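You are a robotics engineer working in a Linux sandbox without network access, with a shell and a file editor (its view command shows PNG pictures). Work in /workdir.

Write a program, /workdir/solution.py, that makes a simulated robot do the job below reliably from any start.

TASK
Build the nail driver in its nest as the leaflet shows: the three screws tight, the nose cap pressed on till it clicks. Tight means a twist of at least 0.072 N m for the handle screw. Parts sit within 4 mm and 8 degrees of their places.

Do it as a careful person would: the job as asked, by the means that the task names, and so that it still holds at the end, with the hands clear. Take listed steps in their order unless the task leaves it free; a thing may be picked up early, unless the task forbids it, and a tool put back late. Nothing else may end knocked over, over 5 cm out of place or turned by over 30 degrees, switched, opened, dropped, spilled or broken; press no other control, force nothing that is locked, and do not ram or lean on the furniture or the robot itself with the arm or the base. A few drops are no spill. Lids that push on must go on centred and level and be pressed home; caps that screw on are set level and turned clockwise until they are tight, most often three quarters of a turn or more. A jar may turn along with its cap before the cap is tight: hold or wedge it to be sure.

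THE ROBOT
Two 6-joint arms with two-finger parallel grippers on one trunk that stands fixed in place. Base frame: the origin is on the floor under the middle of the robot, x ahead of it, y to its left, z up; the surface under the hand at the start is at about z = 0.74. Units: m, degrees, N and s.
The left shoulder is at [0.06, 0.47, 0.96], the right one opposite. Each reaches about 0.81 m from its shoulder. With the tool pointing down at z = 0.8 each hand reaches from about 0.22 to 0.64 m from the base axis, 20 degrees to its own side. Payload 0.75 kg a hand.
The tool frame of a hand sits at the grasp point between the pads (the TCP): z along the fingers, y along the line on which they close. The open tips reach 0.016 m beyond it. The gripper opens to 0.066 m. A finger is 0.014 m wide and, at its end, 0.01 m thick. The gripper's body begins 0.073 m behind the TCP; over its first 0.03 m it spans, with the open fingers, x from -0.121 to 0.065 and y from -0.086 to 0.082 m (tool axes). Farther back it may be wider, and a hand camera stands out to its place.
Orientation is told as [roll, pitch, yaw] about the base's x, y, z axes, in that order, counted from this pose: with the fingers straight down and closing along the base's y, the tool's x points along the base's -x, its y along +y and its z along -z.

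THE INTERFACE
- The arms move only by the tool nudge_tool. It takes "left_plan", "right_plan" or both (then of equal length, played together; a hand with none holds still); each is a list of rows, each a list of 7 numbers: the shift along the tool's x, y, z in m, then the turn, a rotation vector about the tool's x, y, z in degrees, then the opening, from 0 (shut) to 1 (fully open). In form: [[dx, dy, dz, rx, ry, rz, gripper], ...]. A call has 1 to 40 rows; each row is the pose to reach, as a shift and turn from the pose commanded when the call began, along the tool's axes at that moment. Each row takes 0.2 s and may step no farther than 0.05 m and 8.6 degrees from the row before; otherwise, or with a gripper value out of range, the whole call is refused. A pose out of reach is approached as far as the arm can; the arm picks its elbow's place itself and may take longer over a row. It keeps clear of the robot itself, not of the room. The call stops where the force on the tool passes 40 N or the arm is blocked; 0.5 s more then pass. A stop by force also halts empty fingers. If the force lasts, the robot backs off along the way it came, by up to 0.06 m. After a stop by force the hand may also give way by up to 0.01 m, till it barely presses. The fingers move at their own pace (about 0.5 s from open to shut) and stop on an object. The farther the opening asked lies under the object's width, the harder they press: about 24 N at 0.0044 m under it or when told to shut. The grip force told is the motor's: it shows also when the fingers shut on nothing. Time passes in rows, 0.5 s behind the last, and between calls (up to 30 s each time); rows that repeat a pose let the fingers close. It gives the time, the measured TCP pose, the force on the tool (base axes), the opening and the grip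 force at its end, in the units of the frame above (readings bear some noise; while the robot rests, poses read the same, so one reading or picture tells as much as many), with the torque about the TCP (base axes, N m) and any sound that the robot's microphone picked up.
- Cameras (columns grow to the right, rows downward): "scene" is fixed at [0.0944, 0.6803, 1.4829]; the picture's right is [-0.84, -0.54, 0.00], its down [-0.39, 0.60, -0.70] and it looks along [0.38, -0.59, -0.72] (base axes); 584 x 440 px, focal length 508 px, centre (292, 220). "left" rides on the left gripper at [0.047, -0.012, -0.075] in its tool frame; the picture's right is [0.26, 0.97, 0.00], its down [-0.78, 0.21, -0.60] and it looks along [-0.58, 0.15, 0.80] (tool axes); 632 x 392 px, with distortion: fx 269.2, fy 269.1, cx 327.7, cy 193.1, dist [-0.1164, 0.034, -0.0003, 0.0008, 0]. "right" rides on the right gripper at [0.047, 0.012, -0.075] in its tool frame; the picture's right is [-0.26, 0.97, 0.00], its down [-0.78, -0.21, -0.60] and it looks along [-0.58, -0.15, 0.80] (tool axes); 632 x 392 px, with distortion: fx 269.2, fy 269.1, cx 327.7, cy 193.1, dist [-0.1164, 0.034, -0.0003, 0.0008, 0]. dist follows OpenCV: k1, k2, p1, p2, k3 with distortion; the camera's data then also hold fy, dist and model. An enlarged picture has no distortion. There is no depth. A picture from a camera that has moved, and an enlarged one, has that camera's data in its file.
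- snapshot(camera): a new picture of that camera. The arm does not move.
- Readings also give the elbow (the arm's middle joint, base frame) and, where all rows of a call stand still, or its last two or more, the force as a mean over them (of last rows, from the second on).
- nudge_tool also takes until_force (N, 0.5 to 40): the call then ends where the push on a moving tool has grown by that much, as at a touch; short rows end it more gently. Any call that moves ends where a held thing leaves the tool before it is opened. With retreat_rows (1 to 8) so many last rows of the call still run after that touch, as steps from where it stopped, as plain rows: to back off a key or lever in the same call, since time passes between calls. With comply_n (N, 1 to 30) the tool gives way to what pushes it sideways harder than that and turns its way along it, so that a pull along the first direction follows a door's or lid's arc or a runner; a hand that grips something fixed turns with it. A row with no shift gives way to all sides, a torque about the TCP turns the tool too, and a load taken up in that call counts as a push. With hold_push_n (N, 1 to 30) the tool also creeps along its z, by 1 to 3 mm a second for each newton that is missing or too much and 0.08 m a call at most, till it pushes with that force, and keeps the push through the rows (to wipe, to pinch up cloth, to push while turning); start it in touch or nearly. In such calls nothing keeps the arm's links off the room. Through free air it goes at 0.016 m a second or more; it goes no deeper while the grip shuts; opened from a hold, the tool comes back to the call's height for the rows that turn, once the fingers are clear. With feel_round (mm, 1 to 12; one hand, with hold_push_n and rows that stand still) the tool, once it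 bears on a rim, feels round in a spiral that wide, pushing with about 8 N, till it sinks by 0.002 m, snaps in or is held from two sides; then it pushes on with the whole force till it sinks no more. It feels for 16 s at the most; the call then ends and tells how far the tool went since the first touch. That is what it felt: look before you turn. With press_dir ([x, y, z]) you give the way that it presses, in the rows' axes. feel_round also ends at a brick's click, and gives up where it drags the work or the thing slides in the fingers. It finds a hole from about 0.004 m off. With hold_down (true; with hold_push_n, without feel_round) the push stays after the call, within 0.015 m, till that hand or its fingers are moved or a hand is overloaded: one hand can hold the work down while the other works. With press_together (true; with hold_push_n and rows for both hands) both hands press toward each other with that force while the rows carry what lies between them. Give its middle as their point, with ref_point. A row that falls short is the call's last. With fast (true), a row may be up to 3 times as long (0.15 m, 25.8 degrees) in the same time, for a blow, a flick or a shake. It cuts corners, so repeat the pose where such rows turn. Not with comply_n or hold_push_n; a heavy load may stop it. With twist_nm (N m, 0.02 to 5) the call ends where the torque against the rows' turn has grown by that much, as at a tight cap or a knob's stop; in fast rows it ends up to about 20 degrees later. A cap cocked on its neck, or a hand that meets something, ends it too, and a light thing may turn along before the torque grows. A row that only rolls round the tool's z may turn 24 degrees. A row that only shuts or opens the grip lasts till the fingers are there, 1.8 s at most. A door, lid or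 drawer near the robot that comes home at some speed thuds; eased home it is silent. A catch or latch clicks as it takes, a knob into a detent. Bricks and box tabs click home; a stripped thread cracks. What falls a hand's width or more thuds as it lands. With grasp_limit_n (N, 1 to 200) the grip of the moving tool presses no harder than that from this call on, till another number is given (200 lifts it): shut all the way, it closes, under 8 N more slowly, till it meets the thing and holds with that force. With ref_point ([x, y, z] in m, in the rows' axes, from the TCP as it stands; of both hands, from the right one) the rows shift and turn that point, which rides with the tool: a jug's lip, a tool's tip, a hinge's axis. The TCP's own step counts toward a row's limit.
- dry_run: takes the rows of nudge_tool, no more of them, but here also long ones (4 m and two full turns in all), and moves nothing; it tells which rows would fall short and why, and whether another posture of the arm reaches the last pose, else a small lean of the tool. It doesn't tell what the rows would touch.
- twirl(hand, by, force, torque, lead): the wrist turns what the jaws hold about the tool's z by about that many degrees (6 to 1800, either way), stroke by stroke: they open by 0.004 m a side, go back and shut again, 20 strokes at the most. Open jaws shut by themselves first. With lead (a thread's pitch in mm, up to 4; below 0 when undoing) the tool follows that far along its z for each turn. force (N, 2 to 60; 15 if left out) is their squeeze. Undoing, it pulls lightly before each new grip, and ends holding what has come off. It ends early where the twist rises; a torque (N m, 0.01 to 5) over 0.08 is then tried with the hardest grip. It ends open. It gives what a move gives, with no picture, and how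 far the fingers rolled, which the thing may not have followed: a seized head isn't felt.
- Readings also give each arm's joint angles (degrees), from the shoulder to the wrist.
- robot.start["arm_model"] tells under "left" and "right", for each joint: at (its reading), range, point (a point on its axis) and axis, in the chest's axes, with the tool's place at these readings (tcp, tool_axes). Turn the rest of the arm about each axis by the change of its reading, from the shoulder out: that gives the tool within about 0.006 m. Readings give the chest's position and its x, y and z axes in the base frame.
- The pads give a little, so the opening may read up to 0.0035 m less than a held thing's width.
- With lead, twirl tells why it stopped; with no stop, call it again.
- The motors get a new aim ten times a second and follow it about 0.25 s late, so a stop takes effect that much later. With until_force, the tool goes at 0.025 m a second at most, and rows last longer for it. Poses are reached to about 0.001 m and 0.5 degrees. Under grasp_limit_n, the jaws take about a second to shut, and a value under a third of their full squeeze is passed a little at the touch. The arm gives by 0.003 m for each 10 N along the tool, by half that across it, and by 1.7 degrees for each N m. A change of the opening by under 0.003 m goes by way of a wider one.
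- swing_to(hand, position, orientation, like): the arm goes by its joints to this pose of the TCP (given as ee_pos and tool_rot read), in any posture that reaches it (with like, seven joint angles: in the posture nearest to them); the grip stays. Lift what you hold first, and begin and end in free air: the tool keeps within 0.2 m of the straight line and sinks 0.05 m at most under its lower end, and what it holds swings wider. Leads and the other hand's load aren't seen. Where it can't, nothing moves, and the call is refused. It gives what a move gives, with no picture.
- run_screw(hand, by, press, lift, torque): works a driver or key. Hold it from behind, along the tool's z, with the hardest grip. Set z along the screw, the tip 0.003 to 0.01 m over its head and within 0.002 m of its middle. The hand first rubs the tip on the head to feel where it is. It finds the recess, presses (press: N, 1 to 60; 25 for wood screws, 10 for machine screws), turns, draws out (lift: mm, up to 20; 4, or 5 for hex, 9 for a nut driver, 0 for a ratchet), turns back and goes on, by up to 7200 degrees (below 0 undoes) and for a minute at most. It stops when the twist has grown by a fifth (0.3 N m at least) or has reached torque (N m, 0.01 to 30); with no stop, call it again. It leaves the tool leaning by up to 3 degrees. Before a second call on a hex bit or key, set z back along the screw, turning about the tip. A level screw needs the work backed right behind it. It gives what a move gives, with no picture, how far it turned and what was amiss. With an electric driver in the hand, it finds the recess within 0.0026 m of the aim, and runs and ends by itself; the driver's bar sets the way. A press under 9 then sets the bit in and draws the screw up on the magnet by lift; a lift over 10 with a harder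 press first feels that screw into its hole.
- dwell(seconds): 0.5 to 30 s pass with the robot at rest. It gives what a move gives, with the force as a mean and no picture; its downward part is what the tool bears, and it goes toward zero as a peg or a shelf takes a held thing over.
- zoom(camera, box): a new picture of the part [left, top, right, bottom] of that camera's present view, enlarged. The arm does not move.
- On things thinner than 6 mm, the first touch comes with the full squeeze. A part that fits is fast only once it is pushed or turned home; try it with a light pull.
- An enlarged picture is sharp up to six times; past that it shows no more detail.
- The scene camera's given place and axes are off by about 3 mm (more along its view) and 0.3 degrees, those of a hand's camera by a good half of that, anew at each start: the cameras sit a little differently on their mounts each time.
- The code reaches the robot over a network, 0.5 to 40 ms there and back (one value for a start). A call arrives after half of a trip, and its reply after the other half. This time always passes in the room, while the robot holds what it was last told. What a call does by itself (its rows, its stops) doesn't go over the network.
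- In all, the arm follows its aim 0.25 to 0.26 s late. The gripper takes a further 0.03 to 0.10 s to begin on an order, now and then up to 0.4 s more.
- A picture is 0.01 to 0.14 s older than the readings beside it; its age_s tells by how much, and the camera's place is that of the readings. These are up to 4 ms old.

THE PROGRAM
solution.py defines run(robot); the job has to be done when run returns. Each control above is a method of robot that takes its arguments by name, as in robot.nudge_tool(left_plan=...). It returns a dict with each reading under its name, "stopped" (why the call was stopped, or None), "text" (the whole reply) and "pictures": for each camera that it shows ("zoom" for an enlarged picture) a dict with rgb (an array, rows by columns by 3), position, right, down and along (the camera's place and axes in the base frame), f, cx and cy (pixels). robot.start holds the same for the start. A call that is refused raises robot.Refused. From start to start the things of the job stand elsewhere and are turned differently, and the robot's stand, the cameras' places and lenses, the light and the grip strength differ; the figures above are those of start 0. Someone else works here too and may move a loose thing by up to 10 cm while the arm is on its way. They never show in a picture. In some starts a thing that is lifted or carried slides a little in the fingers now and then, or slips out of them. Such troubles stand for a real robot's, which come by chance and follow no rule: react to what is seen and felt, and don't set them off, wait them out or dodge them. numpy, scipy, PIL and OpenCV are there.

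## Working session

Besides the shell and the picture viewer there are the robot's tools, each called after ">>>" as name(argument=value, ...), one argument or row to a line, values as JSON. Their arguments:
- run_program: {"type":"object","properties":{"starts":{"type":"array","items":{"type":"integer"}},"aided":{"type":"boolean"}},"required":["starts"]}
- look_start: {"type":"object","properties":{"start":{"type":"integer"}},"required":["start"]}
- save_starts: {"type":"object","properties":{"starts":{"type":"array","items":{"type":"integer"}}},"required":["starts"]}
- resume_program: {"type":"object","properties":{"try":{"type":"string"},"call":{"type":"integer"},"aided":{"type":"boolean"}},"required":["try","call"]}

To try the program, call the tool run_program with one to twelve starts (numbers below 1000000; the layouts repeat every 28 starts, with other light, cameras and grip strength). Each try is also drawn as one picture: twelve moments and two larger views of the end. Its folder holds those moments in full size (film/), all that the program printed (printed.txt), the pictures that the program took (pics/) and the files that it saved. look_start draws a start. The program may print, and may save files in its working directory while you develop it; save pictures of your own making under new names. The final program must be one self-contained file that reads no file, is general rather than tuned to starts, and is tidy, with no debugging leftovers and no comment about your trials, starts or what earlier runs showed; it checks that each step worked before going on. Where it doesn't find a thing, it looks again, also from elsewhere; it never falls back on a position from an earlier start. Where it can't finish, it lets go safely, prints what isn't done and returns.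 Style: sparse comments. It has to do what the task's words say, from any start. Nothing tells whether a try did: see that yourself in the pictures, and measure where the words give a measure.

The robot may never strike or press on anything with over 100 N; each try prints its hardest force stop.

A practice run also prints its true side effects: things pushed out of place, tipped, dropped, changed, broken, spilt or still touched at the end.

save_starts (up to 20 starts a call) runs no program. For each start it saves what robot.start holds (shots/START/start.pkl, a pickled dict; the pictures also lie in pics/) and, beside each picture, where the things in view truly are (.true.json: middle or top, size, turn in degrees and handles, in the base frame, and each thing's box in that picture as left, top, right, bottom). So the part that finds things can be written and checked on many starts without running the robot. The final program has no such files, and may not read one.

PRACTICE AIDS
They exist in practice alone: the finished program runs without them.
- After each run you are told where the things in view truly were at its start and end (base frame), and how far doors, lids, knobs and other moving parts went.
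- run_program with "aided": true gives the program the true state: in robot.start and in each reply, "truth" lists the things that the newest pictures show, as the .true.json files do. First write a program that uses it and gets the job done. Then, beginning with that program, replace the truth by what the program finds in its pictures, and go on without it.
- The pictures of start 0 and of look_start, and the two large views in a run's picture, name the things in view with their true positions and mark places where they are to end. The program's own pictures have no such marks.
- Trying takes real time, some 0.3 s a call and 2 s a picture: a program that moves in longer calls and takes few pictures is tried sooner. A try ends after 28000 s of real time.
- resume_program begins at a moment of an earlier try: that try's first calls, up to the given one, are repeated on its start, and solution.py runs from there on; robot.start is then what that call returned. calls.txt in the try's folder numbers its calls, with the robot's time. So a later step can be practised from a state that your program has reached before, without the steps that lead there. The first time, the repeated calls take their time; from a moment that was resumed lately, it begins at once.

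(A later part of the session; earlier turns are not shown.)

>>> run_program(
  starts=[196,197,198,200,201,204,205,208,212,214,217,218],
  aided=true,
)

```text
start 196: the program ran to its end; ended at 2759 s after 973 calls; force stops 0; side effects: none; picture: runs/042_start196/film.png
truly, at the start (base frame, m): pegged handle half middle [0.316, 0.263, 0.751], turned -130.0 degrees; collared nail tube middle [0.56, -0.085, 0.762], turned -8.0 degrees; brass ram middle [0.507, -0.036, 0.757], turned -8.0 degrees; ram spring middle [0.497, -0.11, 0.757], turned -8.0 degrees; nylon buffer middle [0.489, -0.165, 0.759], turned -8.0 degrees; release button middle [0.537, 0.087, 0.747], turned 162.0 degrees; button spring middle [0.483, -0.209, 0.752], turned -8.0 degrees; drilled handle half middle [0.528, 0.281, 0.749], turned -180.0 degrees; handle screw middle [0.321, 0.12, 0.76], turned -27.0 degrees; handle screw middle [0.284, 0.105, 0.754], turned -112.0 degrees; handle screw middle [0.372, -0.152, 0.754], turned -112.0 degrees; chrome nose cap middle [0.543, -0.209, 0.759], turned -8.0 degrees; screw stand middle [0.312, -0.235, 0.751], turned -90.0 degrees; electric cross screwdriver middle [0.44, -0.35, 0.899], turned -94.0 degrees; way bar (green end pushed in: it drives in; red: o middle [0.436, -0.349, 0.848], slid to 0.005 (shut -0.005, open 0.005); works board middle [0.528, -0.119, 0.749], turned -98.0 degrees
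truly, at the end (base frame, m): pegged handle half middle [0.369, 0.04, 0.757], turned -90.0 degrees; collared nail tube middle [0.411, -0.077, 0.763], turned 176.0 degrees; ram spring middle [0.412, 0.062, 0.762], turned 0.0 degrees; nylon buffer middle [0.412, 0.09, 0.762], turned -180.0 degrees; release button middle [0.371, 0.073, 0.763], turned -90.0 degrees; drilled handle half middle [0.369, 0.041, 0.771], turned -90.0 degrees; handle screw middle [0.317, 0.09, 0.769], turned -1.0 degrees; handle screw middle [0.384, -0.017, 0.769], turned 64.0 degrees; chrome nose cap middle [0.41, -0.139, 0.762], turned 2.0 degrees; electric cross screwdriver middle [0.439, -0.351, 0.899], turned -94.0 degrees; way bar (green end pushed in: it drives in; red: o middle [0.435, -0.351, 0.848], slid to 0.005 (shut -0.005, open 0.005); rusty striker middle [0.392, 0.63, 0.792], turned -90.0 degrees; pillar spacer middle [0.322, -0.53, 0.755], turned -90.0 degrees; yellow die spring middle [0.392, -0.524, 0.758], turned -90.0 degrees; pillar spacer middle [0.322, -0.595, 0.755], turned -90.0 degrees; yellow die spring middle [0.392, -0.589, 0.758], turned -90.0 degrees
truly, parts that move: way bar (green end pushed in: it drives in; red: o slides from -5 (shut) to 5 (open) mm: 5 at the start, 5 to 5 on the way, 5 at the end; electric cross screwdriver shaft turns from 0 (shut) to 360 (open) degrees: -0 at the start, -0 to -0 on the way, -0 at the end; electric cross screwdriver shaft turns from 0 (shut) to 360 (open) degrees: -0 at the start, -0 to -0 on the way, -0 at the end; electric cross screwdriver shaft turns from 0 (shut) to 360 (open) degrees: -0 at the start, -0 to -0 on the way, -0 at the end; electric cross screwdriver shaft turns from 0 (shut) to 360 (open) degrees: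 -0 at the start, -0 to -0 on the way, -0 at the end; electric cross screwdriver shaft turns from 0 (shut) to 360 (open) degrees: -0 at the start, -0 to -0 on the way, -0 at the end; electric cross screwdriver shaft turns from 0 (shut) to 360 (open) degrees: -0 at the start, -0 to -0 on the way, -0 at the end; electric cross screwdriver shaft turns from 0 (shut) to 360 (open) degrees: -0 at the start, -0 to -0 on the way, -0 at the end
UNDONE []

start 197: the program ran to its end; ended at 3337 s after 1251 calls; force stops 0; side effects: nd power is still touched; picture: runs/042_start197/film.png
truly, at the start (base frame, m): pegged handle half middle [0.424, 0.288, 0.751], turned -173.0 degrees; collared nail tube middle [0.596, -0.196, 0.762], turned 0.0 degrees; brass ram middle [0.537, -0.155, 0.757], turned -1.0 degrees; ram spring middle [0.537, -0.229, 0.757], turned -1.0 degrees; nylon buffer middle [0.536, -0.284, 0.759], turned -1.0 degrees; release button middle [0.326, 0.081, 0.747], turned 161.0 degrees; button spring middle [0.535, -0.329, 0.752], turned -1.0 degrees; drilled handle half middle [0.647, 0.244, 0.749], turned -37.0 degrees; handle screw middle [0.448, -0.169, 0.76], turned 127.0 degrees; handle screw middle [0.424, -0.063, 0.76], turned 92.0 degrees; handle screw middle [0.409, -0.26, 0.754], turned -64.0 degrees; chrome nose cap middle [0.595, -0.321, 0.759], turned -1.0 degrees; electric cross screwdriver middle [0.494, -0.422, 0.899], turned -107.0 degrees; way bar (green end pushed in: it drives in; red: o middle [0.49, -0.421, 0.848], slid to 0.005 (shut -0.005, open 0.005); screw stand middle [0.362, -0.335, 0.751], turned -90.0 degrees; cross screwdriver middle [0.58, -0.448, 0.837], turned -107.0 degrees
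truly, at the end (base frame, m): pegged handle half middle [0.419, -0.06, 0.757], turned -90.0 degrees; collared nail tube middle [0.462, -0.178, 0.763], turned -179.0 degrees; release button middle [0.421, -0.028, 0.763], turned -90.0 degrees; drilled handle half middle [0.419, -0.06, 0.771], turned -90.0 degrees; handle screw middle [0.368, -0.01, 0.774], turned 56.0 degrees; handle screw middle [0.456, 0.006, 0.769], turned 143.0 degrees; handle screw middle [0.433, -0.117, 0.769], turned 91.0 degrees; chrome nose cap middle [0.595, -0.321, 0.759], turned 1.0 degrees; electric cross screwdriver middle [0.366, -0.011, 0.945], turned -90.0 degrees; way bar (green end pushed in: it drives in; red: o middle [0.362, -0.011, 0.894], slid to 0.005 (shut -0.005, open 0.005); electric cross screwdriver shaft middle [0.367, -0.011, 0.841], turned to -25249.1 degrees (shut 0.0, open 360.0); works board middle [0.567, -0.234, 0.749], turned -90.0 degrees; screw stand middle [0.362, -0.335, 0.751], turned -90.0 degrees; striker stand middle [0.442, 0.53, 0.76], turned -90.0 degrees
truly, parts that move: way bar (green end pushed in: it drives in; red: o slides from -5 (shut) to 5 (open) mm: 5 at the start, 5 to 5 on the way, 5 at the end; electric cross screwdriver shaft turns from 0 (shut) to 360 (open) degrees: -0 at the start, -0 to -0 on the way, -0 at the end; electric cross screwdriver shaft turns from 0 (shut) to 360 (open) degrees: -0 at the start, -0 to -0 on the way, -0 at the end; electric cross screwdriver shaft turns from 0 (shut) to 360 (open) degrees: -0 at the start, -0 to -0 on the way, -0 at the end; electric cross screwdriver shaft turns from 0 (shut) to 360 (open) degrees: -0 at the start, -0 to -0 on the way, -0 at the end; electric cross screwdriver shaft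 turns from 0 (shut) to 360 (open) degrees: -0 at the start, -0 to -0 on the way, -0 at the end; electric cross screwdriver shaft turns from 0 (shut) to 360 (open) degrees: -0 at the start, -0 to -0 on the way, -0 at the end; electric cross screwdriver shaft turns from 0 (shut) to 360 (open) degrees: -0 at the start, -15473.5 to -0 on the way, -15473.5 at the end

start 198: the program ran to its end; ended at 3916 s after 957 calls; force stops 0; side effects: none; picture: runs/042_start198/film.png
truly, at the start (base frame, m): pegged handle half middle [0.342, 0.15, 0.751], turned -94.0 degrees; collared nail tube middle [0.541, -0.202, 0.762], turned -17.0 degrees; brass ram middle [0.497, -0.145, 0.757], turned -17.0 degrees; ram spring middle [0.475, -0.216, 0.757], turned -17.0 degrees; nylon buffer middle [0.458, -0.269, 0.759], turned -17.0 degrees; release button middle [0.547, 0.256, 0.747], turned 104.0 degrees; button spring middle [0.445, -0.312, 0.752], turned -17.0 degrees; drilled handle half middle [0.508, 0.093, 0.749], turned -105.0 degrees; handle screw middle [0.334, -0.094, 0.76], turned -95.0 degrees; handle screw middle [0.353, -0.034, 0.76], turned 18.0 degrees; chrome nose cap middle [0.505, -0.321, 0.759], turned -17.0 degrees; electric cross screwdriver middle [0.397, -0.429, 0.899], turned -100.0 degrees; way bar (green end pushed in: it drives in; red: o middle [0.392, -0.428, 0.848], slid to 0.005 (shut -0.005, open 0.005); cross screwdriver middle [0.485, -0.445, 0.837], turned -100.0 degrees; screwdriver block middle [0.442, -0.437, 0.775], turned -100.0 degrees; screw stand middle [0.312, -0.335, 0.751], turned -90.0 degrees
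truly, at the end (base frame, m): pegged handle half middle [0.369, -0.06, 0.757], turned -90.0 degrees; collared nail tube middle [0.412, -0.164, 0.763], turned 1.0 degrees; brass ram middle [0.499, -0.145, 0.757], turned -18.0 degrees; ram spring middle [0.478, -0.214, 0.757], turned -17.0 degrees; nylon buffer middle [0.461, -0.269, 0.759], turned 162.0 degrees; button spring middle [0.446, -0.312, 0.752], turned -18.0 degrees; drilled handle half middle [0.508, 0.093, 0.749], turned -105.0 degrees; handle screw middle [0.334, -0.094, 0.76], turned -95.0 degrees; handle screw middle [0.319, -0.131, 0.76], turned -166.0 degrees; chrome nose cap middle [0.505, -0.322, 0.759], turned -17.0 degrees; electric cross screwdriver middle [0.397, -0.429, 0.899], turned -100.0 degrees; way bar (green end pushed in: it drives in; red: o middle [0.392, -0.428, 0.848], slid to 0.005 (shut -0.005, open 0.005); cross screwdriver middle [0.485, -0.445, 0.837], turned -100.0 degrees; rusty striker middle [0.392, 0.53, 0.792], turned -90.0 degrees; striker stand middle [0.392, 0.53, 0.76], turned -90.0 degrees; screwdriver block middle [0.442, -0.437, 0.775], turned -100.0 degrees
truly, parts that move: way bar (green end pushed in: it drives in; red: o slides from -5 (shut) to 5 (open) mm: 5 at the start, 5 to 5 on the way, 5 at the end; electric cross screwdriver shaft turns from 0 (shut) to 360 (open) degrees: -0 at the start, -0 to -0 on the way, -0 at the end
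UNDONE ['the tube is not in its place', 'the buffer is not in its place']

start 200: the program ran to its end; ended at 1979 s after 711 calls; force stops 0; side effects: none; picture: runs/042_start200/film.png
truly, at the start (base frame, m): pegged handle half middle [0.322, 0.257, 0.751], turned -107.0 degrees; collared nail tube middle [0.573, -0.134, 0.762], turned -5.0 degrees; brass ram middle [0.518, -0.087, 0.757], turned -5.0 degrees; ram spring middle [0.511, -0.161, 0.757], turned -5.0 degrees; nylon buffer middle [0.506, -0.216, 0.759], turned -5.0 degrees; release button middle [0.563, 0.313, 0.747], turned -20.0 degrees; button spring middle [0.502, -0.261, 0.752], turned -5.0 degrees; drilled handle half middle [0.548, 0.144, 0.749], turned -88.0 degrees; handle screw middle [0.363, -0.014, 0.76], turned 102.0 degrees; handle screw middle [0.369, -0.059, 0.76], turned 86.0 degrees; handle screw middle [0.565, -0.395, 0.754], turned 46.0 degrees; chrome nose cap middle [0.562, -0.258, 0.759], turned -5.0 degrees; electric cross screwdriver middle [0.402, -0.374, 0.899], turned -108.0 degrees; way bar (green end pushed in: it drives in; red: o middle [0.397, -0.372, 0.848], slid to 0.005 (shut -0.005, open 0.005); cross screwdriver middle [0.487, -0.402, 0.837], turned -108.0 degrees; electric cross screwdriver shaft middle [0.402, -0.374, 0.795], turned to -0.0 degrees (shut 0.0, open 360.0)
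truly, at the end (base frame, m): pegged handle half middle [0.37, -0.01, 0.757], turned -90.0 degrees; collared nail tube middle [0.413, -0.127, 0.763], turned 178.0 degrees; release button middle [0.372, 0.022, 0.763], turned -90.0 degrees; drilled handle half middle [0.37, -0.01, 0.771], turned -89.0 degrees; handle screw middle [0.405, 0.056, 0.769], turned -27.0 degrees; handle screw middle [0.318, 0.04, 0.769], turned -72.0 degrees; handle screw middle [0.385, -0.067, 0.769], turned -177.0 degrees; chrome nose cap middle [0.413, -0.189, 0.762], turned 12.0 degrees; electric cross screwdriver middle [0.399, -0.374, 0.899], turned -109.0 degrees; way bar (green end pushed in: it drives in; red: o middle [0.396, -0.373, 0.848], slid to 0.005 (shut -0.005, open 0.005); cross screwdriver middle [0.487, -0.401, 0.837], turned -108.0 degrees; rusty striker middle [0.392, 0.58, 0.792], turned -90.0 degrees; pillar spacer middle [0.322, -0.58, 0.755], turned -90.0 degrees; striker stand middle [0.392, 0.58, 0.76], turned -90.0 degrees; yellow die spring middle [0.392, -0.574, 0.758], turned -90.0 degrees; screwdriver block middle [0.445, -0.388, 0.775], turned -108.0 degrees
truly, parts that move: way bar (green end pushed in: it drives in; red: o slides from -5 (shut) to 5 (open) mm: 5 at the start, 5 to 5 on the way, 5 at the end; electric cross screwdriver shaft turns from 0 (shut) to 360 (open) degrees: -0 at the start, -0 to -0 on the way, -0 at the end; electric cross screwdriver shaft turns from 0 (shut) to 360 (open) degrees: -0 at the start, -0 to -0 on the way, -0 at the end; electric cross screwdriver shaft turns from 0 (shut) to 360 (open) degrees: -0 at the start, -0 to -0 on the way, -0 at the end; electric cross screwdriver shaft turns from 0 (shut) to 360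 (open) degrees: -0 at the start, -0 to -0 on the way, -0 at the end; electric cross screwdriver shaft turns from 0 (shut) to 360 (open) degrees: -0 at the start, -0 to -0 on the way, -0 at the end; electric cross screwdriver shaft turns from 0 (shut) to 360 (open) degrees: -0 at the start, -0 to -0 on the way, -0 at the end; electric cross screwdriver shaft turns from 0 (shut) to 360 (open) degrees: -0 at the start, -0 to -0 on the way, 0 at the end
UNDONE []

start 201: the simulator could not run this start; take another

start 204: the program ran to its end; ended at 2361 s after 845 calls; force stops 0; side effects: none; picture: runs/042_start204/film.png
truly, at the start (base frame, m): pegged handle half middle [0.407, 0.386, 0.751], turned -132.0 degrees; collared nail tube middle [0.552, -0.038, 0.762], turned -9.0 degrees; brass ram middle [0.5, 0.011, 0.757], turned -9.0 degrees; ram spring middle [0.489, -0.062, 0.757], turned -9.0 degrees; nylon buffer middle [0.48, -0.116, 0.759], turned -9.0 degrees; release button middle [0.61, 0.126, 0.747], turned 68.0 degrees; button spring middle [0.473, -0.161, 0.752], turned -9.0 degrees; drilled handle half middle [0.353, 0.18, 0.749], turned -34.0 degrees; handle screw middle [0.399, -0.187, 0.754], turned 170.0 degrees; handle screw middle [0.265, -0.04, 0.754], turned 0.0 degrees; handle screw middle [0.356, -0.013, 0.76], turned -164.0 degrees; chrome nose cap middle [0.533, -0.161, 0.759], turned -9.0 degrees; electric cross screwdriver middle [0.441, -0.34, 0.899], turned -83.0 degrees; screw stand middle [0.312, -0.235, 0.751], turned -90.0 degrees; cross screwdriver middle [0.531, -0.33, 0.837], turned -83.0 degrees; works board middle [0.519, -0.071, 0.749], turned -99.0 degrees
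truly, at the end (base frame, m): pegged handle half middle [0.369, 0.04, 0.757], turned -89.0 degrees; collared nail tube middle [0.413, -0.077, 0.763], turned 178.0 degrees; brass ram middle [0.412, 0.017, 0.763], turned -180.0 degrees; release button middle [0.371, 0.073, 0.763], turned -90.0 degrees; button spring middle [0.371, 0.093, 0.762], turned 0.0 degrees; drilled handle half middle [0.369, 0.04, 0.771], turned -90.0 degrees; handle screw middle [0.385, -0.017, 0.769], turned -76.0 degrees; handle screw middle [0.317, 0.089, 0.769], turned 51.0 degrees; chrome nose cap middle [0.414, -0.139, 0.762], turned 154.0 degrees; electric cross screwdriver middle [0.441, -0.343, 0.899], turned -83.0 degrees; way bar (green end pushed in: it drives in; red: o middle [0.437, -0.343, 0.848], slid to 0.005 (shut -0.005, open 0.005); rusty striker middle [0.392, 0.63, 0.792], turned -90.0 degrees; pillar spacer middle [0.322, -0.53, 0.755], turned -90.0 degrees; yellow die spring middle [0.392, -0.524, 0.758], turned -90.0 degrees; pillar spacer middle [0.322, -0.595, 0.755], turned -90.0 degrees; yellow die spring middle [0.392, -0.589, 0.758], turned -90.0 degrees
truly, parts that move: way bar (green end pushed in: it drives in; red: o slides from -5 (shut) to 5 (open) mm: 5 at the start, 5 to 5 on the way, 5 at the end; electric cross screwdriver shaft turns from 0 (shut) to 360 (open) degrees: -0 at the start, -0 to -0 on the way, -0 at the end; electric cross screwdriver shaft turns from 0 (shut) to 360 (open) degrees: -0 at the start, -0 to -0 on the way, -0 at the end; electric cross screwdriver shaft turns from 0 (shut) to 360 (open) degrees: -0 at the start, -0 to -0 on the way, -0 at the end; electric cross screwdriver shaft turns from 0 (shut) to 360 (open) degrees: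 -0 at the start, -0 to -0 on the way, -0 at the end; electric cross screwdriver shaft turns from 0 (shut) to 360 (open) degrees: -0 at the start, -0 to -0 on the way, -0 at the end; electric cross screwdriver shaft turns from 0 (shut) to 360 (open) degrees: -0 at the start, -0 to -0 on the way, -0 at the end; electric cross screwdriver shaft turns from 0 (shut) to 360 (open) degrees: -0 at the start, -0 to -0 on the way, -0 at the end
UNDONE []

start 205: the program ran to its end; ended at 2356 s after 790 calls; force stops 0; side effects: none; picture: runs/042_start205/film.png
truly, at the start (base frame, m): pegged handle half middle [0.343, 0.156, 0.751], turned -78.0 degrees; collared nail tube middle [0.544, -0.182, 0.762], turned 10.0 degrees; brass ram middle [0.48, -0.152, 0.757], turned 10.0 degrees; ram spring middle [0.492, -0.225, 0.757], turned 10.0 degrees; nylon buffer middle [0.501, -0.28, 0.759], turned 10.0 degrees; release button middle [0.47, -0.049, 0.747], turned 22.0 degrees; button spring middle [0.509, -0.324, 0.752], turned 10.0 degrees; drilled handle half middle [0.533, 0.145, 0.749], turned 7.0 degrees; handle screw middle [0.368, -0.083, 0.76], turned -137.0 degrees; handle screw middle [0.321, -0.026, 0.76], turned -68.0 degrees; chrome nose cap middle [0.566, -0.305, 0.759], turned 10.0 degrees; electric cross screwdriver middle [0.436, -0.412, 0.899], turned -104.0 degrees; way bar (green end pushed in: it drives in; red: o middle [0.431, -0.411, 0.848], slid to 0.005 (shut -0.005, open 0.005); cross screwdriver middle [0.523, -0.433, 0.837], turned -104.0 degrees; electric cross screwdriver shaft middle [0.436, -0.412, 0.795], turned to -0.0 degrees (shut 0.0, open 360.0); screw stand middle [0.312, -0.335, 0.751], turned -90.0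 degrees
truly, at the end (base frame, m): pegged handle half middle [0.369, -0.06, 0.757], turned -90.0 degrees; collared nail tube middle [0.412, -0.177, 0.763], turned 3.0 degrees; brass ram middle [0.412, -0.082, 0.763], turned 0.0 degrees; ram spring middle [0.412, -0.037, 0.763], turned 3.0 degrees; nylon buffer middle [0.412, -0.011, 0.762], turned 0.0 degrees; release button middle [0.372, -0.027, 0.763], turned -91.0 degrees; button spring middle [0.372, -0.006, 0.762], turned 0.0 degrees; drilled handle half middle [0.369, -0.06, 0.771], turned -90.0 degrees; handle screw middle [0.405, 0.006, 0.769], turned -147.0 degrees; handle screw middle [0.317, -0.01, 0.769], turned 21.0 degrees; handle screw middle [0.384, -0.117, 0.769], turned -2.0 degrees; chrome nose cap middle [0.412, -0.239, 0.762], turned 171.0 degrees; electric cross screwdriver middle [0.439, -0.41, 0.899], turned -103.0 degrees; way bar (green end pushed in: it drives in; red: o middle [0.434, -0.41, 0.849], slid to 0.005 (shut -0.005, open 0.005); cross screwdriver middle [0.524, -0.432, 0.837], turned -104.0 degrees; rusty striker middle [0.392, 0.53, 0.792], turned -90.0 degrees
truly, parts that move: way bar (green end pushed in: it drives in; red: o slides from -5 (shut) to 5 (open) mm: 5 at the start, 5 to 5 on the way, 5 at the end; electric cross screwdriver shaft turns from 0 (shut) to 360 (open) degrees: -0 at the start, -11073.9 to -0 on the way, -11073.9 at the end; electric cross screwdriver shaft turns from 0 (shut) to 360 (open) degrees: -0 at the start, -0 to -0 on the way, -0 at the end; electric cross screwdriver shaft turns from 0 (shut) to 360 (open) degrees: -0 at the start, -0 to -0 on the way, -0 at the end; electric cross screwdriver shaft turns from 0 (shut) to 360 (open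) degrees: -0 at the start, -0 to -0 on the way, -0 at the end; electric cross screwdriver shaft turns from 0 (shut) to 360 (open) degrees: -0 at the start, -0 to -0 on the way, -0 at the end; electric cross screwdriver shaft turns from 0 (shut) to 360 (open) degrees: -0 at the start, -0 to -0 on the way, -0 at the end; electric cross screwdriver shaft turns from 0 (shut) to 360 (open) degrees: -0 at the start, -0 to -0 on the way, 0 at the end
UNDONE []

start 208: the program ran to its end; ended at 2213 s after 761 calls; force stops 0; side effects: none; picture: runs/042_start208/film.png
truly, at the start (base frame, m): pegged handle half middle [0.383, 0.215, 0.751], turned 6.0 degrees; collared nail tube middle [0.548, -0.056, 0.762], turned 1.0 degrees; brass ram middle [0.489, -0.016, 0.757], turned 1.0 degrees; ram spring middle [0.49, -0.091, 0.757], turned 1.0 degrees; nylon buffer middle [0.491, -0.146, 0.759], turned 1.0 degrees; release button middle [0.349, 0.352, 0.747], turned -27.0 degrees; button spring middle [0.492, -0.191, 0.752], turned 1.0 degrees; drilled handle half middle [0.593, 0.247, 0.749], turned -5.0 degrees; handle screw middle [0.314, -0.117, 0.754], turned -119.0 degrees; handle screw middle [0.373, -0.16, 0.754], turned 79.0 degrees; handle screw middle [0.426, -0.205, 0.754], turned 27.0 degrees; chrome nose cap middle [0.551, -0.181, 0.759], turned 1.0 degrees; electric cross screwdriver middle [0.392, -0.326, 0.899], turned -99.0 degrees; way bar (green end pushed in: it drives in; red: o middle [0.388, -0.325, 0.848], slid to 0.005 (shut -0.005, open 0.005); cross screwdriver middle [0.481, -0.34, 0.837], turned -99.0 degrees; electric cross screwdriver shaft middle [0.393, -0.326, 0.795], turned to -0.0 degrees (shut 0.0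, open 360.0)
truly, at the end (base frame, m): pegged handle half middle [0.369, 0.04, 0.757], turned -90.0 degrees; collared nail tube middle [0.412, -0.077, 0.763], turned 178.0 degrees; nylon buffer middle [0.412, 0.09, 0.762], turned 0.0 degrees; release button middle [0.372, 0.074, 0.763], turned -90.0 degrees; button spring middle [0.372, 0.095, 0.763], turned -179.0 degrees; drilled handle half middle [0.369, 0.04, 0.771], turned -90.0 degrees; handle screw middle [0.318, 0.09, 0.769], turned 39.0 degrees; handle screw middle [0.384, -0.017, 0.769], turned -86.0 degrees; chrome nose cap middle [0.412, -0.14, 0.762], turned 179.0 degrees; electric cross screwdriver middle [0.391, -0.327, 0.899], turned -98.0 degrees; way bar (green end pushed in: it drives in; red: o middle [0.387, -0.326, 0.848], slid to 0.005 (shut -0.005, open 0.005); cross screwdriver middle [0.484, -0.34, 0.837], turned -99.0 degrees; pillar spacer middle [0.322, -0.53, 0.755], turned -90.0 degrees; rusty striker middle [0.392, 0.63, 0.792], turned -90.0 degrees; yellow die spring middle [0.392, -0.524, 0.758], turned -90.0 degrees; pillar spacer middle [0.322, -0.595, 0.755], turned -90.0 degrees
truly, parts that move: way bar (green end pushed in: it drives in; red: o slides from -5 (shut) to 5 (open) mm: 5 at the start, 5 to 5 on the way, 5 at the end; electric cross screwdriver shaft turns from 0 (shut) to 360 (open) degrees: -0 at the start, -0 to -0 on the way, -0 at the end; electric cross screwdriver shaft turns from 0 (shut) to 360 (open) degrees: -0 at the start, -0 to -0 on the way, -0 at the end; electric cross screwdriver shaft turns from 0 (shut) to 360 (open) degrees: -0 at the start, -0 to -0 on the way, -0 at the end; electric cross screwdriver shaft turns from 0 (shut) to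 360 (open) degrees: -0 at the start, -0 to -0 on the way, -0 at the end; electric cross screwdriver shaft turns from 0 (shut) to 360 (open) degrees: -0 at the start, -0 to -0 on the way, -0 at the end; electric cross screwdriver shaft turns from 0 (shut) to 360 (open) degrees: -0 at the start, -0 to -0 on the way, -0 at the end; electric cross screwdriver shaft turns from 0 (shut) to 360 (open) degrees: -0 at the start, -0 to -0 on the way, -0 at the end
UNDONE []

start 212: the program ran to its end; ended at 2506 s after 859 calls; force stops 0; side effects: none; picture: runs/042_start212/film.png
truly, at the start (base frame, m): pegged handle half middle [0.326, 0.267, 0.751], turned -95.0 degrees; collared nail tube middle [0.528, -0.038, 0.762], turned 2.0 degrees; brass ram middle [0.468, 0.001, 0.757], turned 2.0 degrees; ram spring middle [0.471, -0.074, 0.757], turned 2.0 degrees; nylon buffer middle [0.473, -0.129, 0.759], turned 2.0 degrees; release button middle [0.341, -0.069, 0.747], turned -2.0 degrees; button spring middle [0.474, -0.174, 0.752], turned 2.0 degrees; drilled handle half middle [0.565, 0.378, 0.749], turned 78.0 degrees; handle screw middle [0.346, 0.115, 0.76], turned -14.0 degrees; handle screw middle [0.265, -0.085, 0.754], turned 61.0 degrees; handle screw middle [0.413, -0.137, 0.754], turned -158.0 degrees; chrome nose cap middle [0.534, -0.163, 0.759], turned 2.0 degrees; electric cross screwdriver middle [0.427, -0.266, 0.899], turned -91.0 degrees; screw stand middle [0.277, -0.166, 0.751], turned -95.0 degrees; cross screwdriver middle [0.517, -0.268, 0.837], turned -91.0 degrees; screwdriver block middle [0.473, -0.267, 0.775], turned -91.0 degrees
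truly, at the end (base frame, m): pegged handle half middle [0.319, 0.09, 0.757], turned -90.0 degrees; collared nail tube middle [0.362, -0.027, 0.763], turned 177.0 degrees; nylon buffer middle [0.362, 0.139, 0.762], turned -180.0 degrees; release button middle [0.322, 0.123, 0.763], turned -90.0 degrees; button spring middle [0.321, 0.143, 0.763], turned 177.0 degrees; drilled handle half middle [0.319, 0.09, 0.771], turned -90.0 degrees; handle screw middle [0.355, 0.156, 0.769], turned 92.0 degrees; handle screw middle [0.334, 0.033, 0.769], turned 121.0 degrees; chrome nose cap middle [0.362, -0.09, 0.762], turned 2.0 degrees; electric cross screwdriver middle [0.431, -0.263, 0.899], turned -92.0 degrees; yellow die spring middle [0.342, -0.539, 0.758], turned -90.0 degrees; yellow die spring middle [0.342, -0.474, 0.758], turned -90.0 degrees; pillar spacer middle [0.272, -0.48, 0.755], turned -90.0 degrees; pillar spacer middle [0.272, -0.545, 0.755], turned -90.0 degrees; rusty striker middle [0.342, 0.68, 0.792], turned -90.0 degrees; flanged bush middle [0.412, -0.48, 0.752], turned -90.0 degrees
truly, parts that move: way bar (green end pushed in: it drives in; red: o slides from -5 (shut) to 5 (open) mm: 5 at the start, 5 to 5 on the way, 5 at the end; electric cross screwdriver shaft turns from 0 (shut) to 360 (open) degrees: -0 at the start, -0 to -0 on the way, -0 at the end; electric cross screwdriver shaft turns from 0 (shut) to 360 (open) degrees: -0 at the start, -0 to -0 on the way, -0 at the end; electric cross screwdriver shaft turns from 0 (shut) to 360 (open) degrees: -0 at the start, -0 to -0 on the way, -0 at the end; electric cross screwdriver shaft turns from 0 (shut) to 360 (open) degrees: -0 at the start, -0 to -0 on the way, -0 at the end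; electric cross screwdriver shaft turns from 0 (shut) to 360 (open) degrees: -0 at the start, -0 to -0 on the way, -0 at the end; electric cross screwdriver shaft turns from 0 (shut) to 360 (open) degrees: -0 at the start, -0 to -0 on the way, -0 at the end; electric cross screwdriver shaft turns from 0 (shut) to 360 (open) degrees: -0 at the start, -0 to -0 on the way, -0 at the end
UNDONE []

start 214: the simulator could not run this start; take another

start 217: the simulator could not run this start; take another

start 218: the simulator could not run this start; take another
```

```bash
cd /workdir; python3 tools/sum.py runs/042_*; ls runs/042_start201 runs/042_start214 | head -20
```

```text
196: aside:screw*2 pegged@179(1 [1,1,0] t0) tube@207(1 [0,0,0] t90) buffer@264(4 [-1,1,0] t90) ram@288(1 [-4,0,0] t90) slide ram@306(0 [6,1,0] t90) ramS@333(1 [1,0,0] t91) slide ram@352(0 [3,0,0] t90) slide ram@368(0 [0,1,0] t90) slide ram@391(0 [0,1,0] t90) buttonS@506(13 [0,1,-1] t90) button@545(3 [0,1,0] t9) drilled@581(3 [0,0,1] t0) screw@645(5 [0,1,4] t0) screw@677(2 [0,1,4] t0) screw@749(5 [0,0,4] t0) p P p P p P p P back*9 snap*3 cap@972(1 [0,-1,-1] t91) END@973 4841s OK
197: aside:screw*2 slip LOST@137:screw aside:screw pegged@208(1 [0,-1,0] t0) tube@269(2 [-1,2,0] t90) buffer@302(3 [-1,1,0] t90) ram@338(4 [-6,1,0] t90) slide ram@358(0 [3,1,0] t90) slide ram@375(0 [4,1,0] t90) slide LOST@386:ram ram@389(0 [2,0,0] t90) slide ram@403(0 [5,1,0] t90) ramS@432(1 [0,1,-1] t90) slide ram@448(0 [-1,1,0] t90) buttonS@510(2 [-1,0,-1] t90) button@572(4 [-1,1,0] t6) drilled@616(3 [0,0,1] t0) screw@721(9 [0,0,4] t0) LOST@736:screw screw@886(2 [0,0,4] t0) screw@945(2 [0,0,4] t0) p*2 P p*2 P p P p P p P p P abort
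198: aside:screw pegged@155(2 [-2,2,0] t0) slip LOST@170:tube tube@180(0 thereNone [-3,42,-9] t89) LOST@240:tube tube@332(2 thereNone [-14,1,0] t90) LOST@457:tube LOST@674:tube LOST@893:tube LOST@913:tube LOST@956:tube !!<run_path>.Failed: the tube would not go into its place END@957 4881s undone
200: aside:screw pegged@161(3 [-3,-2,0] t0) tube@191(1 [0,-1,0] t90) buffer@229(3 [-1,0,-1] t90) ram@255(1 [-2,1,0] t90) slide ram@270(0 [6,1,0] t90) ramS@295(1 [4,1,0] t90) slide ram@306(0 [-2,1,0] t90) buttonS@335(1 [0,1,0] t89) button@375(3 [-1,1,0] t4) drilled@408(3 [0,0,1] t0) screw@444(2 [0,0,4] t0) screw@477(2 [0,-1,4] t0) screw@506(2 [0,0,4] t0) p P p*3 P p P p P back*2 snap*3 cap@710(1 [0,1,-1] t91) END@711 3831s OK
201: 
204: aside:screw*2 pegged@178(2 [4,-3,0] t0) tube@210(1 [-1,1,0] t90) buffer@250(3 [-1,1,0] t90) ram@279(1 [-3,0,0] t90) slide ram@291(0 [8,1,0] t89) ramS@318(1 [3,0,0] t90) slide ram@336(0 [2,1,0] t90) slide ram@351(0 [0,0,0] t90) buttonS@383(1 [0,1,-1] t90) aside:button button@446(4 [0,1,0] t4) drilled@476(2 [0,0,1] t0) screw@508(2 [0,1,4] t0) screw@564(4 [0,1,4] t0) screw@595(3 [0,0,4] t0) p P p P p P p P p P p P back*2 snap*3 cap@844(1 [1,-1,-1] t91) END@845 4244s OK
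205: aside:screw*2 pegged@201(1 [-1,0,0] t0) tube@237(3 [-1,0,0] t90) buffer@278(3 [-1,0,0] t90) ram@304(1 [-4,0,0] t90) slide ram@320(0 [5,0,0] t90) ramS@352(1 [0,1,-1] t90) slide ram@367(0 [2,-1,0] t90) buttonS@412(2 [1,-1,-1] t90) button@477(8 [-2,0,0] t0) drilled@525(5 [0,0,1] t0) screw@563(2 [0,1,4] t0) screw@589(2 [0,0,4] t0) screw@616(2 [0,-1,4] t0) p P p P p P back*2 snap*3 cap@789(1 [0,1,-1] t91) END@790 4178s OK
208: aside:screw pegged@148(1 [0,-2,0] t0) tube@172(1 [-1,1,0] t90) buffer@213(4 [-1,1,0] t90) ram@238(1 [-3,0,0] t90) slide ram@251(0 [6,0,0] t90) slip LOST@260:ramS blocked ramS@302(2 [2,0,-1] t90) slide ram@318(0 [2,1,0] t90) slide ram@333(0 [1,1,0] t90) buttonS@364(1 [1,0,-1] t90) button@407(5 [-1,2,0] t0) drilled@438(3 [0,0,1] t0) screw@468(2 [0,0,4] t0) screw@496(2 [0,-1,4] t0) screw@523(2 [0,0,4] t0) p P p*2 P p P back*2 LOST@718:cap snap*3 cap@760(1 [1,1,-1] t91) END@761 4013s OK
212: missing['screw'] aside:screw pegged@230(1 [7,8,0] t0) tube@269(1 [-1,1,0] t90) buffer@311(4 [-1,1,0] t90) ram@338(1 [-3,1,0] t90) slide ram@352(0 [6,1,0] t90) ramS@382(2 [6,0,0] t90) slide ram@396(0 [3,1,0] t90) slide ram@413(0 [3,1,0] t90) slide ram@428(0 [2,1,0] t90) buttonS@484(2 [3,1,0] t89) button@527(4 [0,1,0] t5) drilled@559(2 [1,0,1] t0) screw@599(2 [0,0,4] t0) screw@628(2 [0,0,4] t0) screw@655(2 [0,-1,4] t0) p P p P p P back*4 snap*3 cap@858(1 [1,1,-1] t91) END@859 4187s OK
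214: 
217: 
218: 
runs/042_start201:
log.txt
pics
printed.txt
solution.py

runs/042_start214:
log.txt
pics
printed.txt
solution.py
```

```bash
cd /workdir && for s in 201 214 217 218; do echo == $s; ls -la runs/042_start$s runs/042_start$s/pics | head -12; cat runs/042_start$s/log.txt runs/042_start$s/printed.txt | tail -5; done; free -m; df -h /workdir | tail -1; dmesg 2>/dev/null | tail -3; head -3 runs/042_start196/log.txt
```

```text
== 201
runs/042_start201:
total 140
drwxr-xr-x   4 agent agent   4096 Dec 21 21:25 .
drwxr-xr-x 147 agent agent   4096 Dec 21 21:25 ..
drwxr-xr-x   2 agent agent   4096 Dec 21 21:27 .link
-rw-r--r--   1 agent agent    264 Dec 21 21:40 log.txt
drwxr-xr-x   2 agent agent   4096 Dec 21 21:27 pics
-rw-r--r--   1 agent agent      0 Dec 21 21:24 printed.txt
-rw-r--r--   1 agent agent 119344 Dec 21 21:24 solution.py

runs/042_start201/pics:
total 10420
44 90s pose_of 0.84
44 94s pose_of 0.83
73 907s pose_of 0.78
73 923s pose_of 0.94
73 935s pose_of 0.94
== 214
runs/042_start214:
total 140
drwxr-xr-x   4 agent agent   4096 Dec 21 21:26 .
drwxr-xr-x 147 agent agent   4096 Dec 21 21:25 ..
drwxr-xr-x   2 agent agent   4096 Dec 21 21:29 .link
-rw-r--r--   1 agent agent    285 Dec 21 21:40 log.txt
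drwxr-xr-x   2 agent agent   4096 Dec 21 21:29 pics
-rw-r--r--   1 agent agent      0 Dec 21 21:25 printed.txt
-rw-r--r--   1 agent agent 119344 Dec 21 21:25 solution.py

runs/042_start214/pics:
total 10364
44 92s pose_of 0.89
73 211s pose_of 0.84
73 854s pose_of 0.98
73 866s pose_of 0.86
73 879s pose_of 0.89
== 217
runs/042_start217:
total 140
drwxr-xr-x   4 agent agent   4096 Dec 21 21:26 .
drwxr-xr-x 147 agent agent   4096 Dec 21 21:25 ..
drwxr-xr-x   2 agent agent   4096 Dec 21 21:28 .link
-rw-r--r--   1 agent agent    208 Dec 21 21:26 log.txt
drwxr-xr-x   2 agent agent   4096 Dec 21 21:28 pics
-rw-r--r--   1 agent agent      0 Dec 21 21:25 printed.txt
-rw-r--r--   1 agent agent 119344 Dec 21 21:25 solution.py

runs/042_start217/pics:
total 10400
44 65s fingers left [1.  1.  1.  1.  1.  1.  0.8] [-0.88  0.86 -1.08]
44 66s fingers right [0.62 0.61 1.   1.   1.   1.   1.  ] [-2.28 -2.4   1.01]
44 71s pose_of 1.00
44 79s pose_of 0.85
44 83s pose_of 0.90
== 218
runs/042_start218:
total 140
drwxr-xr-x   4 agent agent   4096 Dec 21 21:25 .
drwxr-xr-x 147 agent agent   4096 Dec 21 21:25 ..
drwxr-xr-x   2 agent agent   4096 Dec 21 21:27 .link
-rw-r--r--   1 agent agent    236 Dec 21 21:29 log.txt
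drwxr-xr-x   2 agent agent   4096 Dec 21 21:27 pics
-rw-r--r--   1 agent agent      0 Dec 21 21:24 printed.txt
-rw-r--r--   1 agent agent 119344 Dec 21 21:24 solution.py

runs/042_start218/pics:
total 10532
44 70s fingers right [1.   1.   1.   1.   1.   0.56 0.56] [ 0.04  0.53 -3.54]
44 75s pose_of 1.00
44 86s pose_of 0.95
44 90s pose_of 0.89
74 281s pose_of 0.79
               total        used        free      shared  buff/cache   available
Mem:            3987         425        3199          13         654        3561
Swap:              0           0           0
/dev/vda        252G   11G   71G  14% /
44 70s fingers left [0.45 1.   1.   1.   1.   1.   1.  ] [ 1.39 -0.11 -0.24]
44 72s fingers right [1.   1.   1.   1.   1.   1.   0.62] [ 1.85  0.52 -1.57]
44 77s pose_of 1.00
```

```bash
cd /workdir && sed -n '/CHECKPOINT pegged/,$p' runs/042_start198/log.txt | grep -v " align \|inspect.* 0\.[0-4][0-9] " | cut -c1-210 | head -70
```

```text
121 1071s CHECKPOINT pegged_half cpu 101 {'swing_to': 1, 'nudge_tool': 224, 'zoom': 69}
121 1071s PLAN pegged half ('left', 0.82, 6, 0.0, array([ 0.34,  0.  , -0.94]), array([ 0.34,  0.  , -0.94]))
124 1082s sight pegged half 0.85 [-0.37 -1.03 -0.63 -0.02 -0.02 -0.03]
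131 1096s pick miss [-0.72  0.32 -1.23] width 39.5
133 1101s lifted [0.93] [ 0.53  0.02  0.72 -0.25  0.34 -0.25]
137 1122s over right [0.93 0.93] [-0.06  0.    0.18  0.27 -0.28  0.09]
145 1152s step 3 [-1.49 -1.21 -9.37] high 8.8 10.0 [0.89 0.95] [ 0.02 -0.04 -0.15  0.11 -0.23  0.06] T[-1, 4, 10] t0 y-90.0
146 1158s rub 1.5 [-0.66 -0.78 -4.93] 5.0
149 1168s step 5 [-0.08 -0.   -0.36] high 0.2 0.8 [0.9  0.93] [-0.02  0.02  0.04  0.11 -0.09  0.1 ] T[-2, 2, 1] t0 y-90.0
149 1168s arrived True 0.0
154 1181s check pegged half 0 [0.97 0.88] [0.92] [ 0.2  -0.23 -0.32] T[-2, 2, 0] t0 y-90.0
155 1186s TRUTH pegged half True [ 0.2  -0.23  0.  ] T[-2, 2, 0] t0 y-90.0
155 1186s CHECKPOINT tube cpu 105 {'swing_to': 1, 'nudge_tool': 301, 'zoom': 101}
155 1186s PLAN tube ('right', 0.01, 6, 0.0, array([ 0.,  0., -1.]), array([ 0.,  0., -1.]))
158 1198s sight tube 0.58 [-0.41 -0.46 -1.9  -0.06  0.13  0.31]
167 1217s pick miss [0.57 0.71 1.04] width 16.3
169 1224s lifted [0.56] [-0.74  0.35  2.19  0.37 -1.65 -0.6 ]
170 1229s STOP stopped in row 13 (right hand): the held thing left the tool; the commanded pose is now the measured one 0.459 (['stopped in row 13 (right hand): the held thing left the tool; the commanded pose 
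170 1229s LOST tube Lost  [([0.541, -0.202, 0.786], 90, -17.0)]
174 1239s check tube 4 [0.27] [0.17 0.17 0.11 0.11 0.17 0.1  0.01 0.15 0.16 0.12] [-0.  0.  6.] T[-3, 42, -9] t89 y-12.0
177 1249s check tube 0 [0.17 0.12] [0.14 0.14 0.09 0.09 0.12 0.09 0.03 0.06 0.1  0.09] [-0.  0.  0.] T[-3, 42, -9] t89 y-12.0
180 1258s check tube 0 [0.12 0.17] [0.14 0.14 0.07 0.06 0.06 0.07 0.05 0.01 0.07 0.06] [-0.  0.  0.] T[-3, 42, -9] t89 y-12.0
180 1258s TRUTH tube None [-0.  0.  0.] T[-3, 42, -9] t89 y-12.0
180 1258s FIND tube [ 538.24 -205.1   784.57  407.09 -180.52  797.91]
218 1453s inspect tube [436. -68. 758.] 2 0.55 (array([435.44, -97.83, 758.  ]), array([0., 0., 1.]))
225 1498s inspect tube [438.  -8. 758.] 3 0.52 (array([437.6 , -27.17, 758.  ]), array([0., 0., 1.]))
225 1507s PLAN tube ('right', 2.73, 6, 0.0, array([ 0.28, -0.57, -0.77]), array([ 0.34,  0.  , -0.94]))
227 1524s sight tube 0.53 [ 1.8  -8.27 -0.3  -0.06 -0.01 -1.26]
238 1554s pick miss [ -4.52  -5.56 -14.11] width 0.0
240 1560s LOST tube Lost  [([0.453, -0.175, 0.754], 89, -12.0)]
240 1560s FIND tube [435.44 -97.83 758.  ]
264 1684s inspect tube [ 442.  -234.   760.9] 3 0.54 (array([ 448.3 , -192.79,  752.9 ]), array([0., 0., 1.]))
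270 1728s inspect tube [ 448.  -122.   752.9] 4 0.52 (array([ 435.42, -118.14,  758.  ]), array([0., 0., 1.]))
289 1845s inspect tube [352.  10. 758.] 1 0.51 (array([361.17,  19.94, 758.  ]), array([0., 0., 1.]))
289 1845s PLAN tube ('right', 0.02, 6, 0.0, array([ 0.  ,  0.09, -1.  ]), array([ 0.,  0., -1.]))
292 1862s sight tube 0.53 [-0.63  0.37  0.11  0.    0.01 -0.27]
298 1874s pick miss [-0.29  0.19  0.09] width 16.0
300 1880s lifted [0.52] [0.9  0.06 1.44 0.05 4.6  0.56]
304 1899s over left [0.64 0.28] [-0.01 -0.11  0.48 -0.08 -0.58  0.1 ]
314 1939s step 3 [-0.59  0.2   1.4 ] high -6.9 4.2 [0.58 0.34] [ 0.04  0.02 -0.51  0.04  4.82  0.09] T[-12, 1, 2] t90 y0.0
317 1953s step 5 [ 1.22 -0.53 -2.29] high 2.2 2.4 [0.61 0.5 ] [ 0.2   0.07 -0.54 -0.07  0.02 -0.03] T[-14, 1, 3] t86 y5.0
317 1953s arrived True 0.0
322 1973s check tube 0 [0.45 0.44] [0.44 0.44 0.34 0.26 0.33 0.29 0.28 0.36 0.12 0.08] [-0.  0.  0.] T[-14, 1, 0] t90 y1.0
326 1986s check tube 0 [0.42] [0.42 0.42 0.33 0.34 0.35 0.32 0.27 0.24 0.15 0.15] [-0.  0.  0.] T[-14, 1, 0] t90 y1.0
329 1996s check tube 0 [0.42 0.45] [0.44 0.44 0.36 0.34 0.31 0.31 0.27 0.35 0.15 0.13] [-0.  0.  0.] T[-14, 1, 0] t90 y1.0
332 2006s check tube 0 [0.45 0.48] [0.46 0.46 0.39 0.3  0.35 0.34 0.33 0.35 0.13 0.13] [0.71 0.46 0.11] T[-14, 1, 0] t90 y1.0
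332 2006s TRUTH tube None [-0.  0.  0.] T[-14, 1, 0] t90 y1.0
332 2006s FIND tube [ 407.96 -180.61  763.  ]
417 2343s inspect tube [ 410. -156.  758.] 4 0.50 (array([ 438.11, -123.01,  758.  ]), array([0., 0., 1.]))
444 2533s inspect tube [386.  14. 758.] 2 0.56 (array([372.43,  21.72, 758.  ]), array([0., 0., 1.]))
444 2538s PLAN tube ('right', 2.49, 3, 0.0, array([ 0.09,  0.  , -1.  ]), array([ 0.09,  0.  , -1.  ]))
447 2556s sight tube 0.63 [ 4.2   1.15 -0.13  0.01 -0.03  0.13]
455 2586s pick miss [-1.93 -3.37 -9.25] width 0.0
457 2591s LOST tube Lost  [([0.412, -0.164, 0.763], 90, 1.0)]
457 2591s FIND tube [372.43  21.72 758.  ]
463 2627s inspect tube [372.43  21.72 755.  ] 3 0.56 (array([363.91,  16.98, 758.  ]), array([0., 0., 1.]))
657 3522s inspect tube [342.  12. 758.] 1 0.54 (array([357.15,  23.01, 758.  ]), array([0., 0., 1.]))
657 3524s PLAN tube ('right', 0.95, 3, 0.0, array([ 0.09,  0.  , -1.  ]), array([ 0.09,  0.  , -1.  ]))
661 3547s sight tube 0.51 [ 4.6  -3.05 -0.21 -0.01 -0.03 -0.68]
672 3588s pick miss [-0.77 -0.71 -9.98] width 0.2
674 3596s LOST tube Lost  [([0.412, -0.164, 0.763], 90, 0.0)]
674 3596s FIND tube [357.15  23.01 758.  ]
680 3632s inspect tube [357.15  23.01 755.  ] 2 0.58 (array([362.94,  20.71, 758.  ]), array([0., 0., 1.]))
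883 4474s inspect tube [390.  16. 758.] 2 0.58 (array([372.55,  16.54, 758.  ]), array([0., 0., 1.]))
889 4518s inspect tube [338.  14. 758.] 2 0.58 (array([360.49,  20.78, 758.  ]), array([0., 0., 1.]))
889 4529s PLAN tube ('left', 5.37, 6, 0.0, array([ 0.47,  0.57, -0.67]), array([ 0.5 , -0.5 , -0.71]))
893 4552s sight tube 0.31 [ 4.68 10.86 -0.29  0.07 -0.03  3.07]
893 4552s LOST tube Lost  [([0.412, -0.164, 0.763], 90, 1.0)]
893 4552s FIND tube [372.55  16.54 758.  ]
899 4594s inspect tube [372.55  16.54 755.  ] 4 0.60 (array([359.39,  22.67, 752.9 ]), array([0., 0., 1.]))
```

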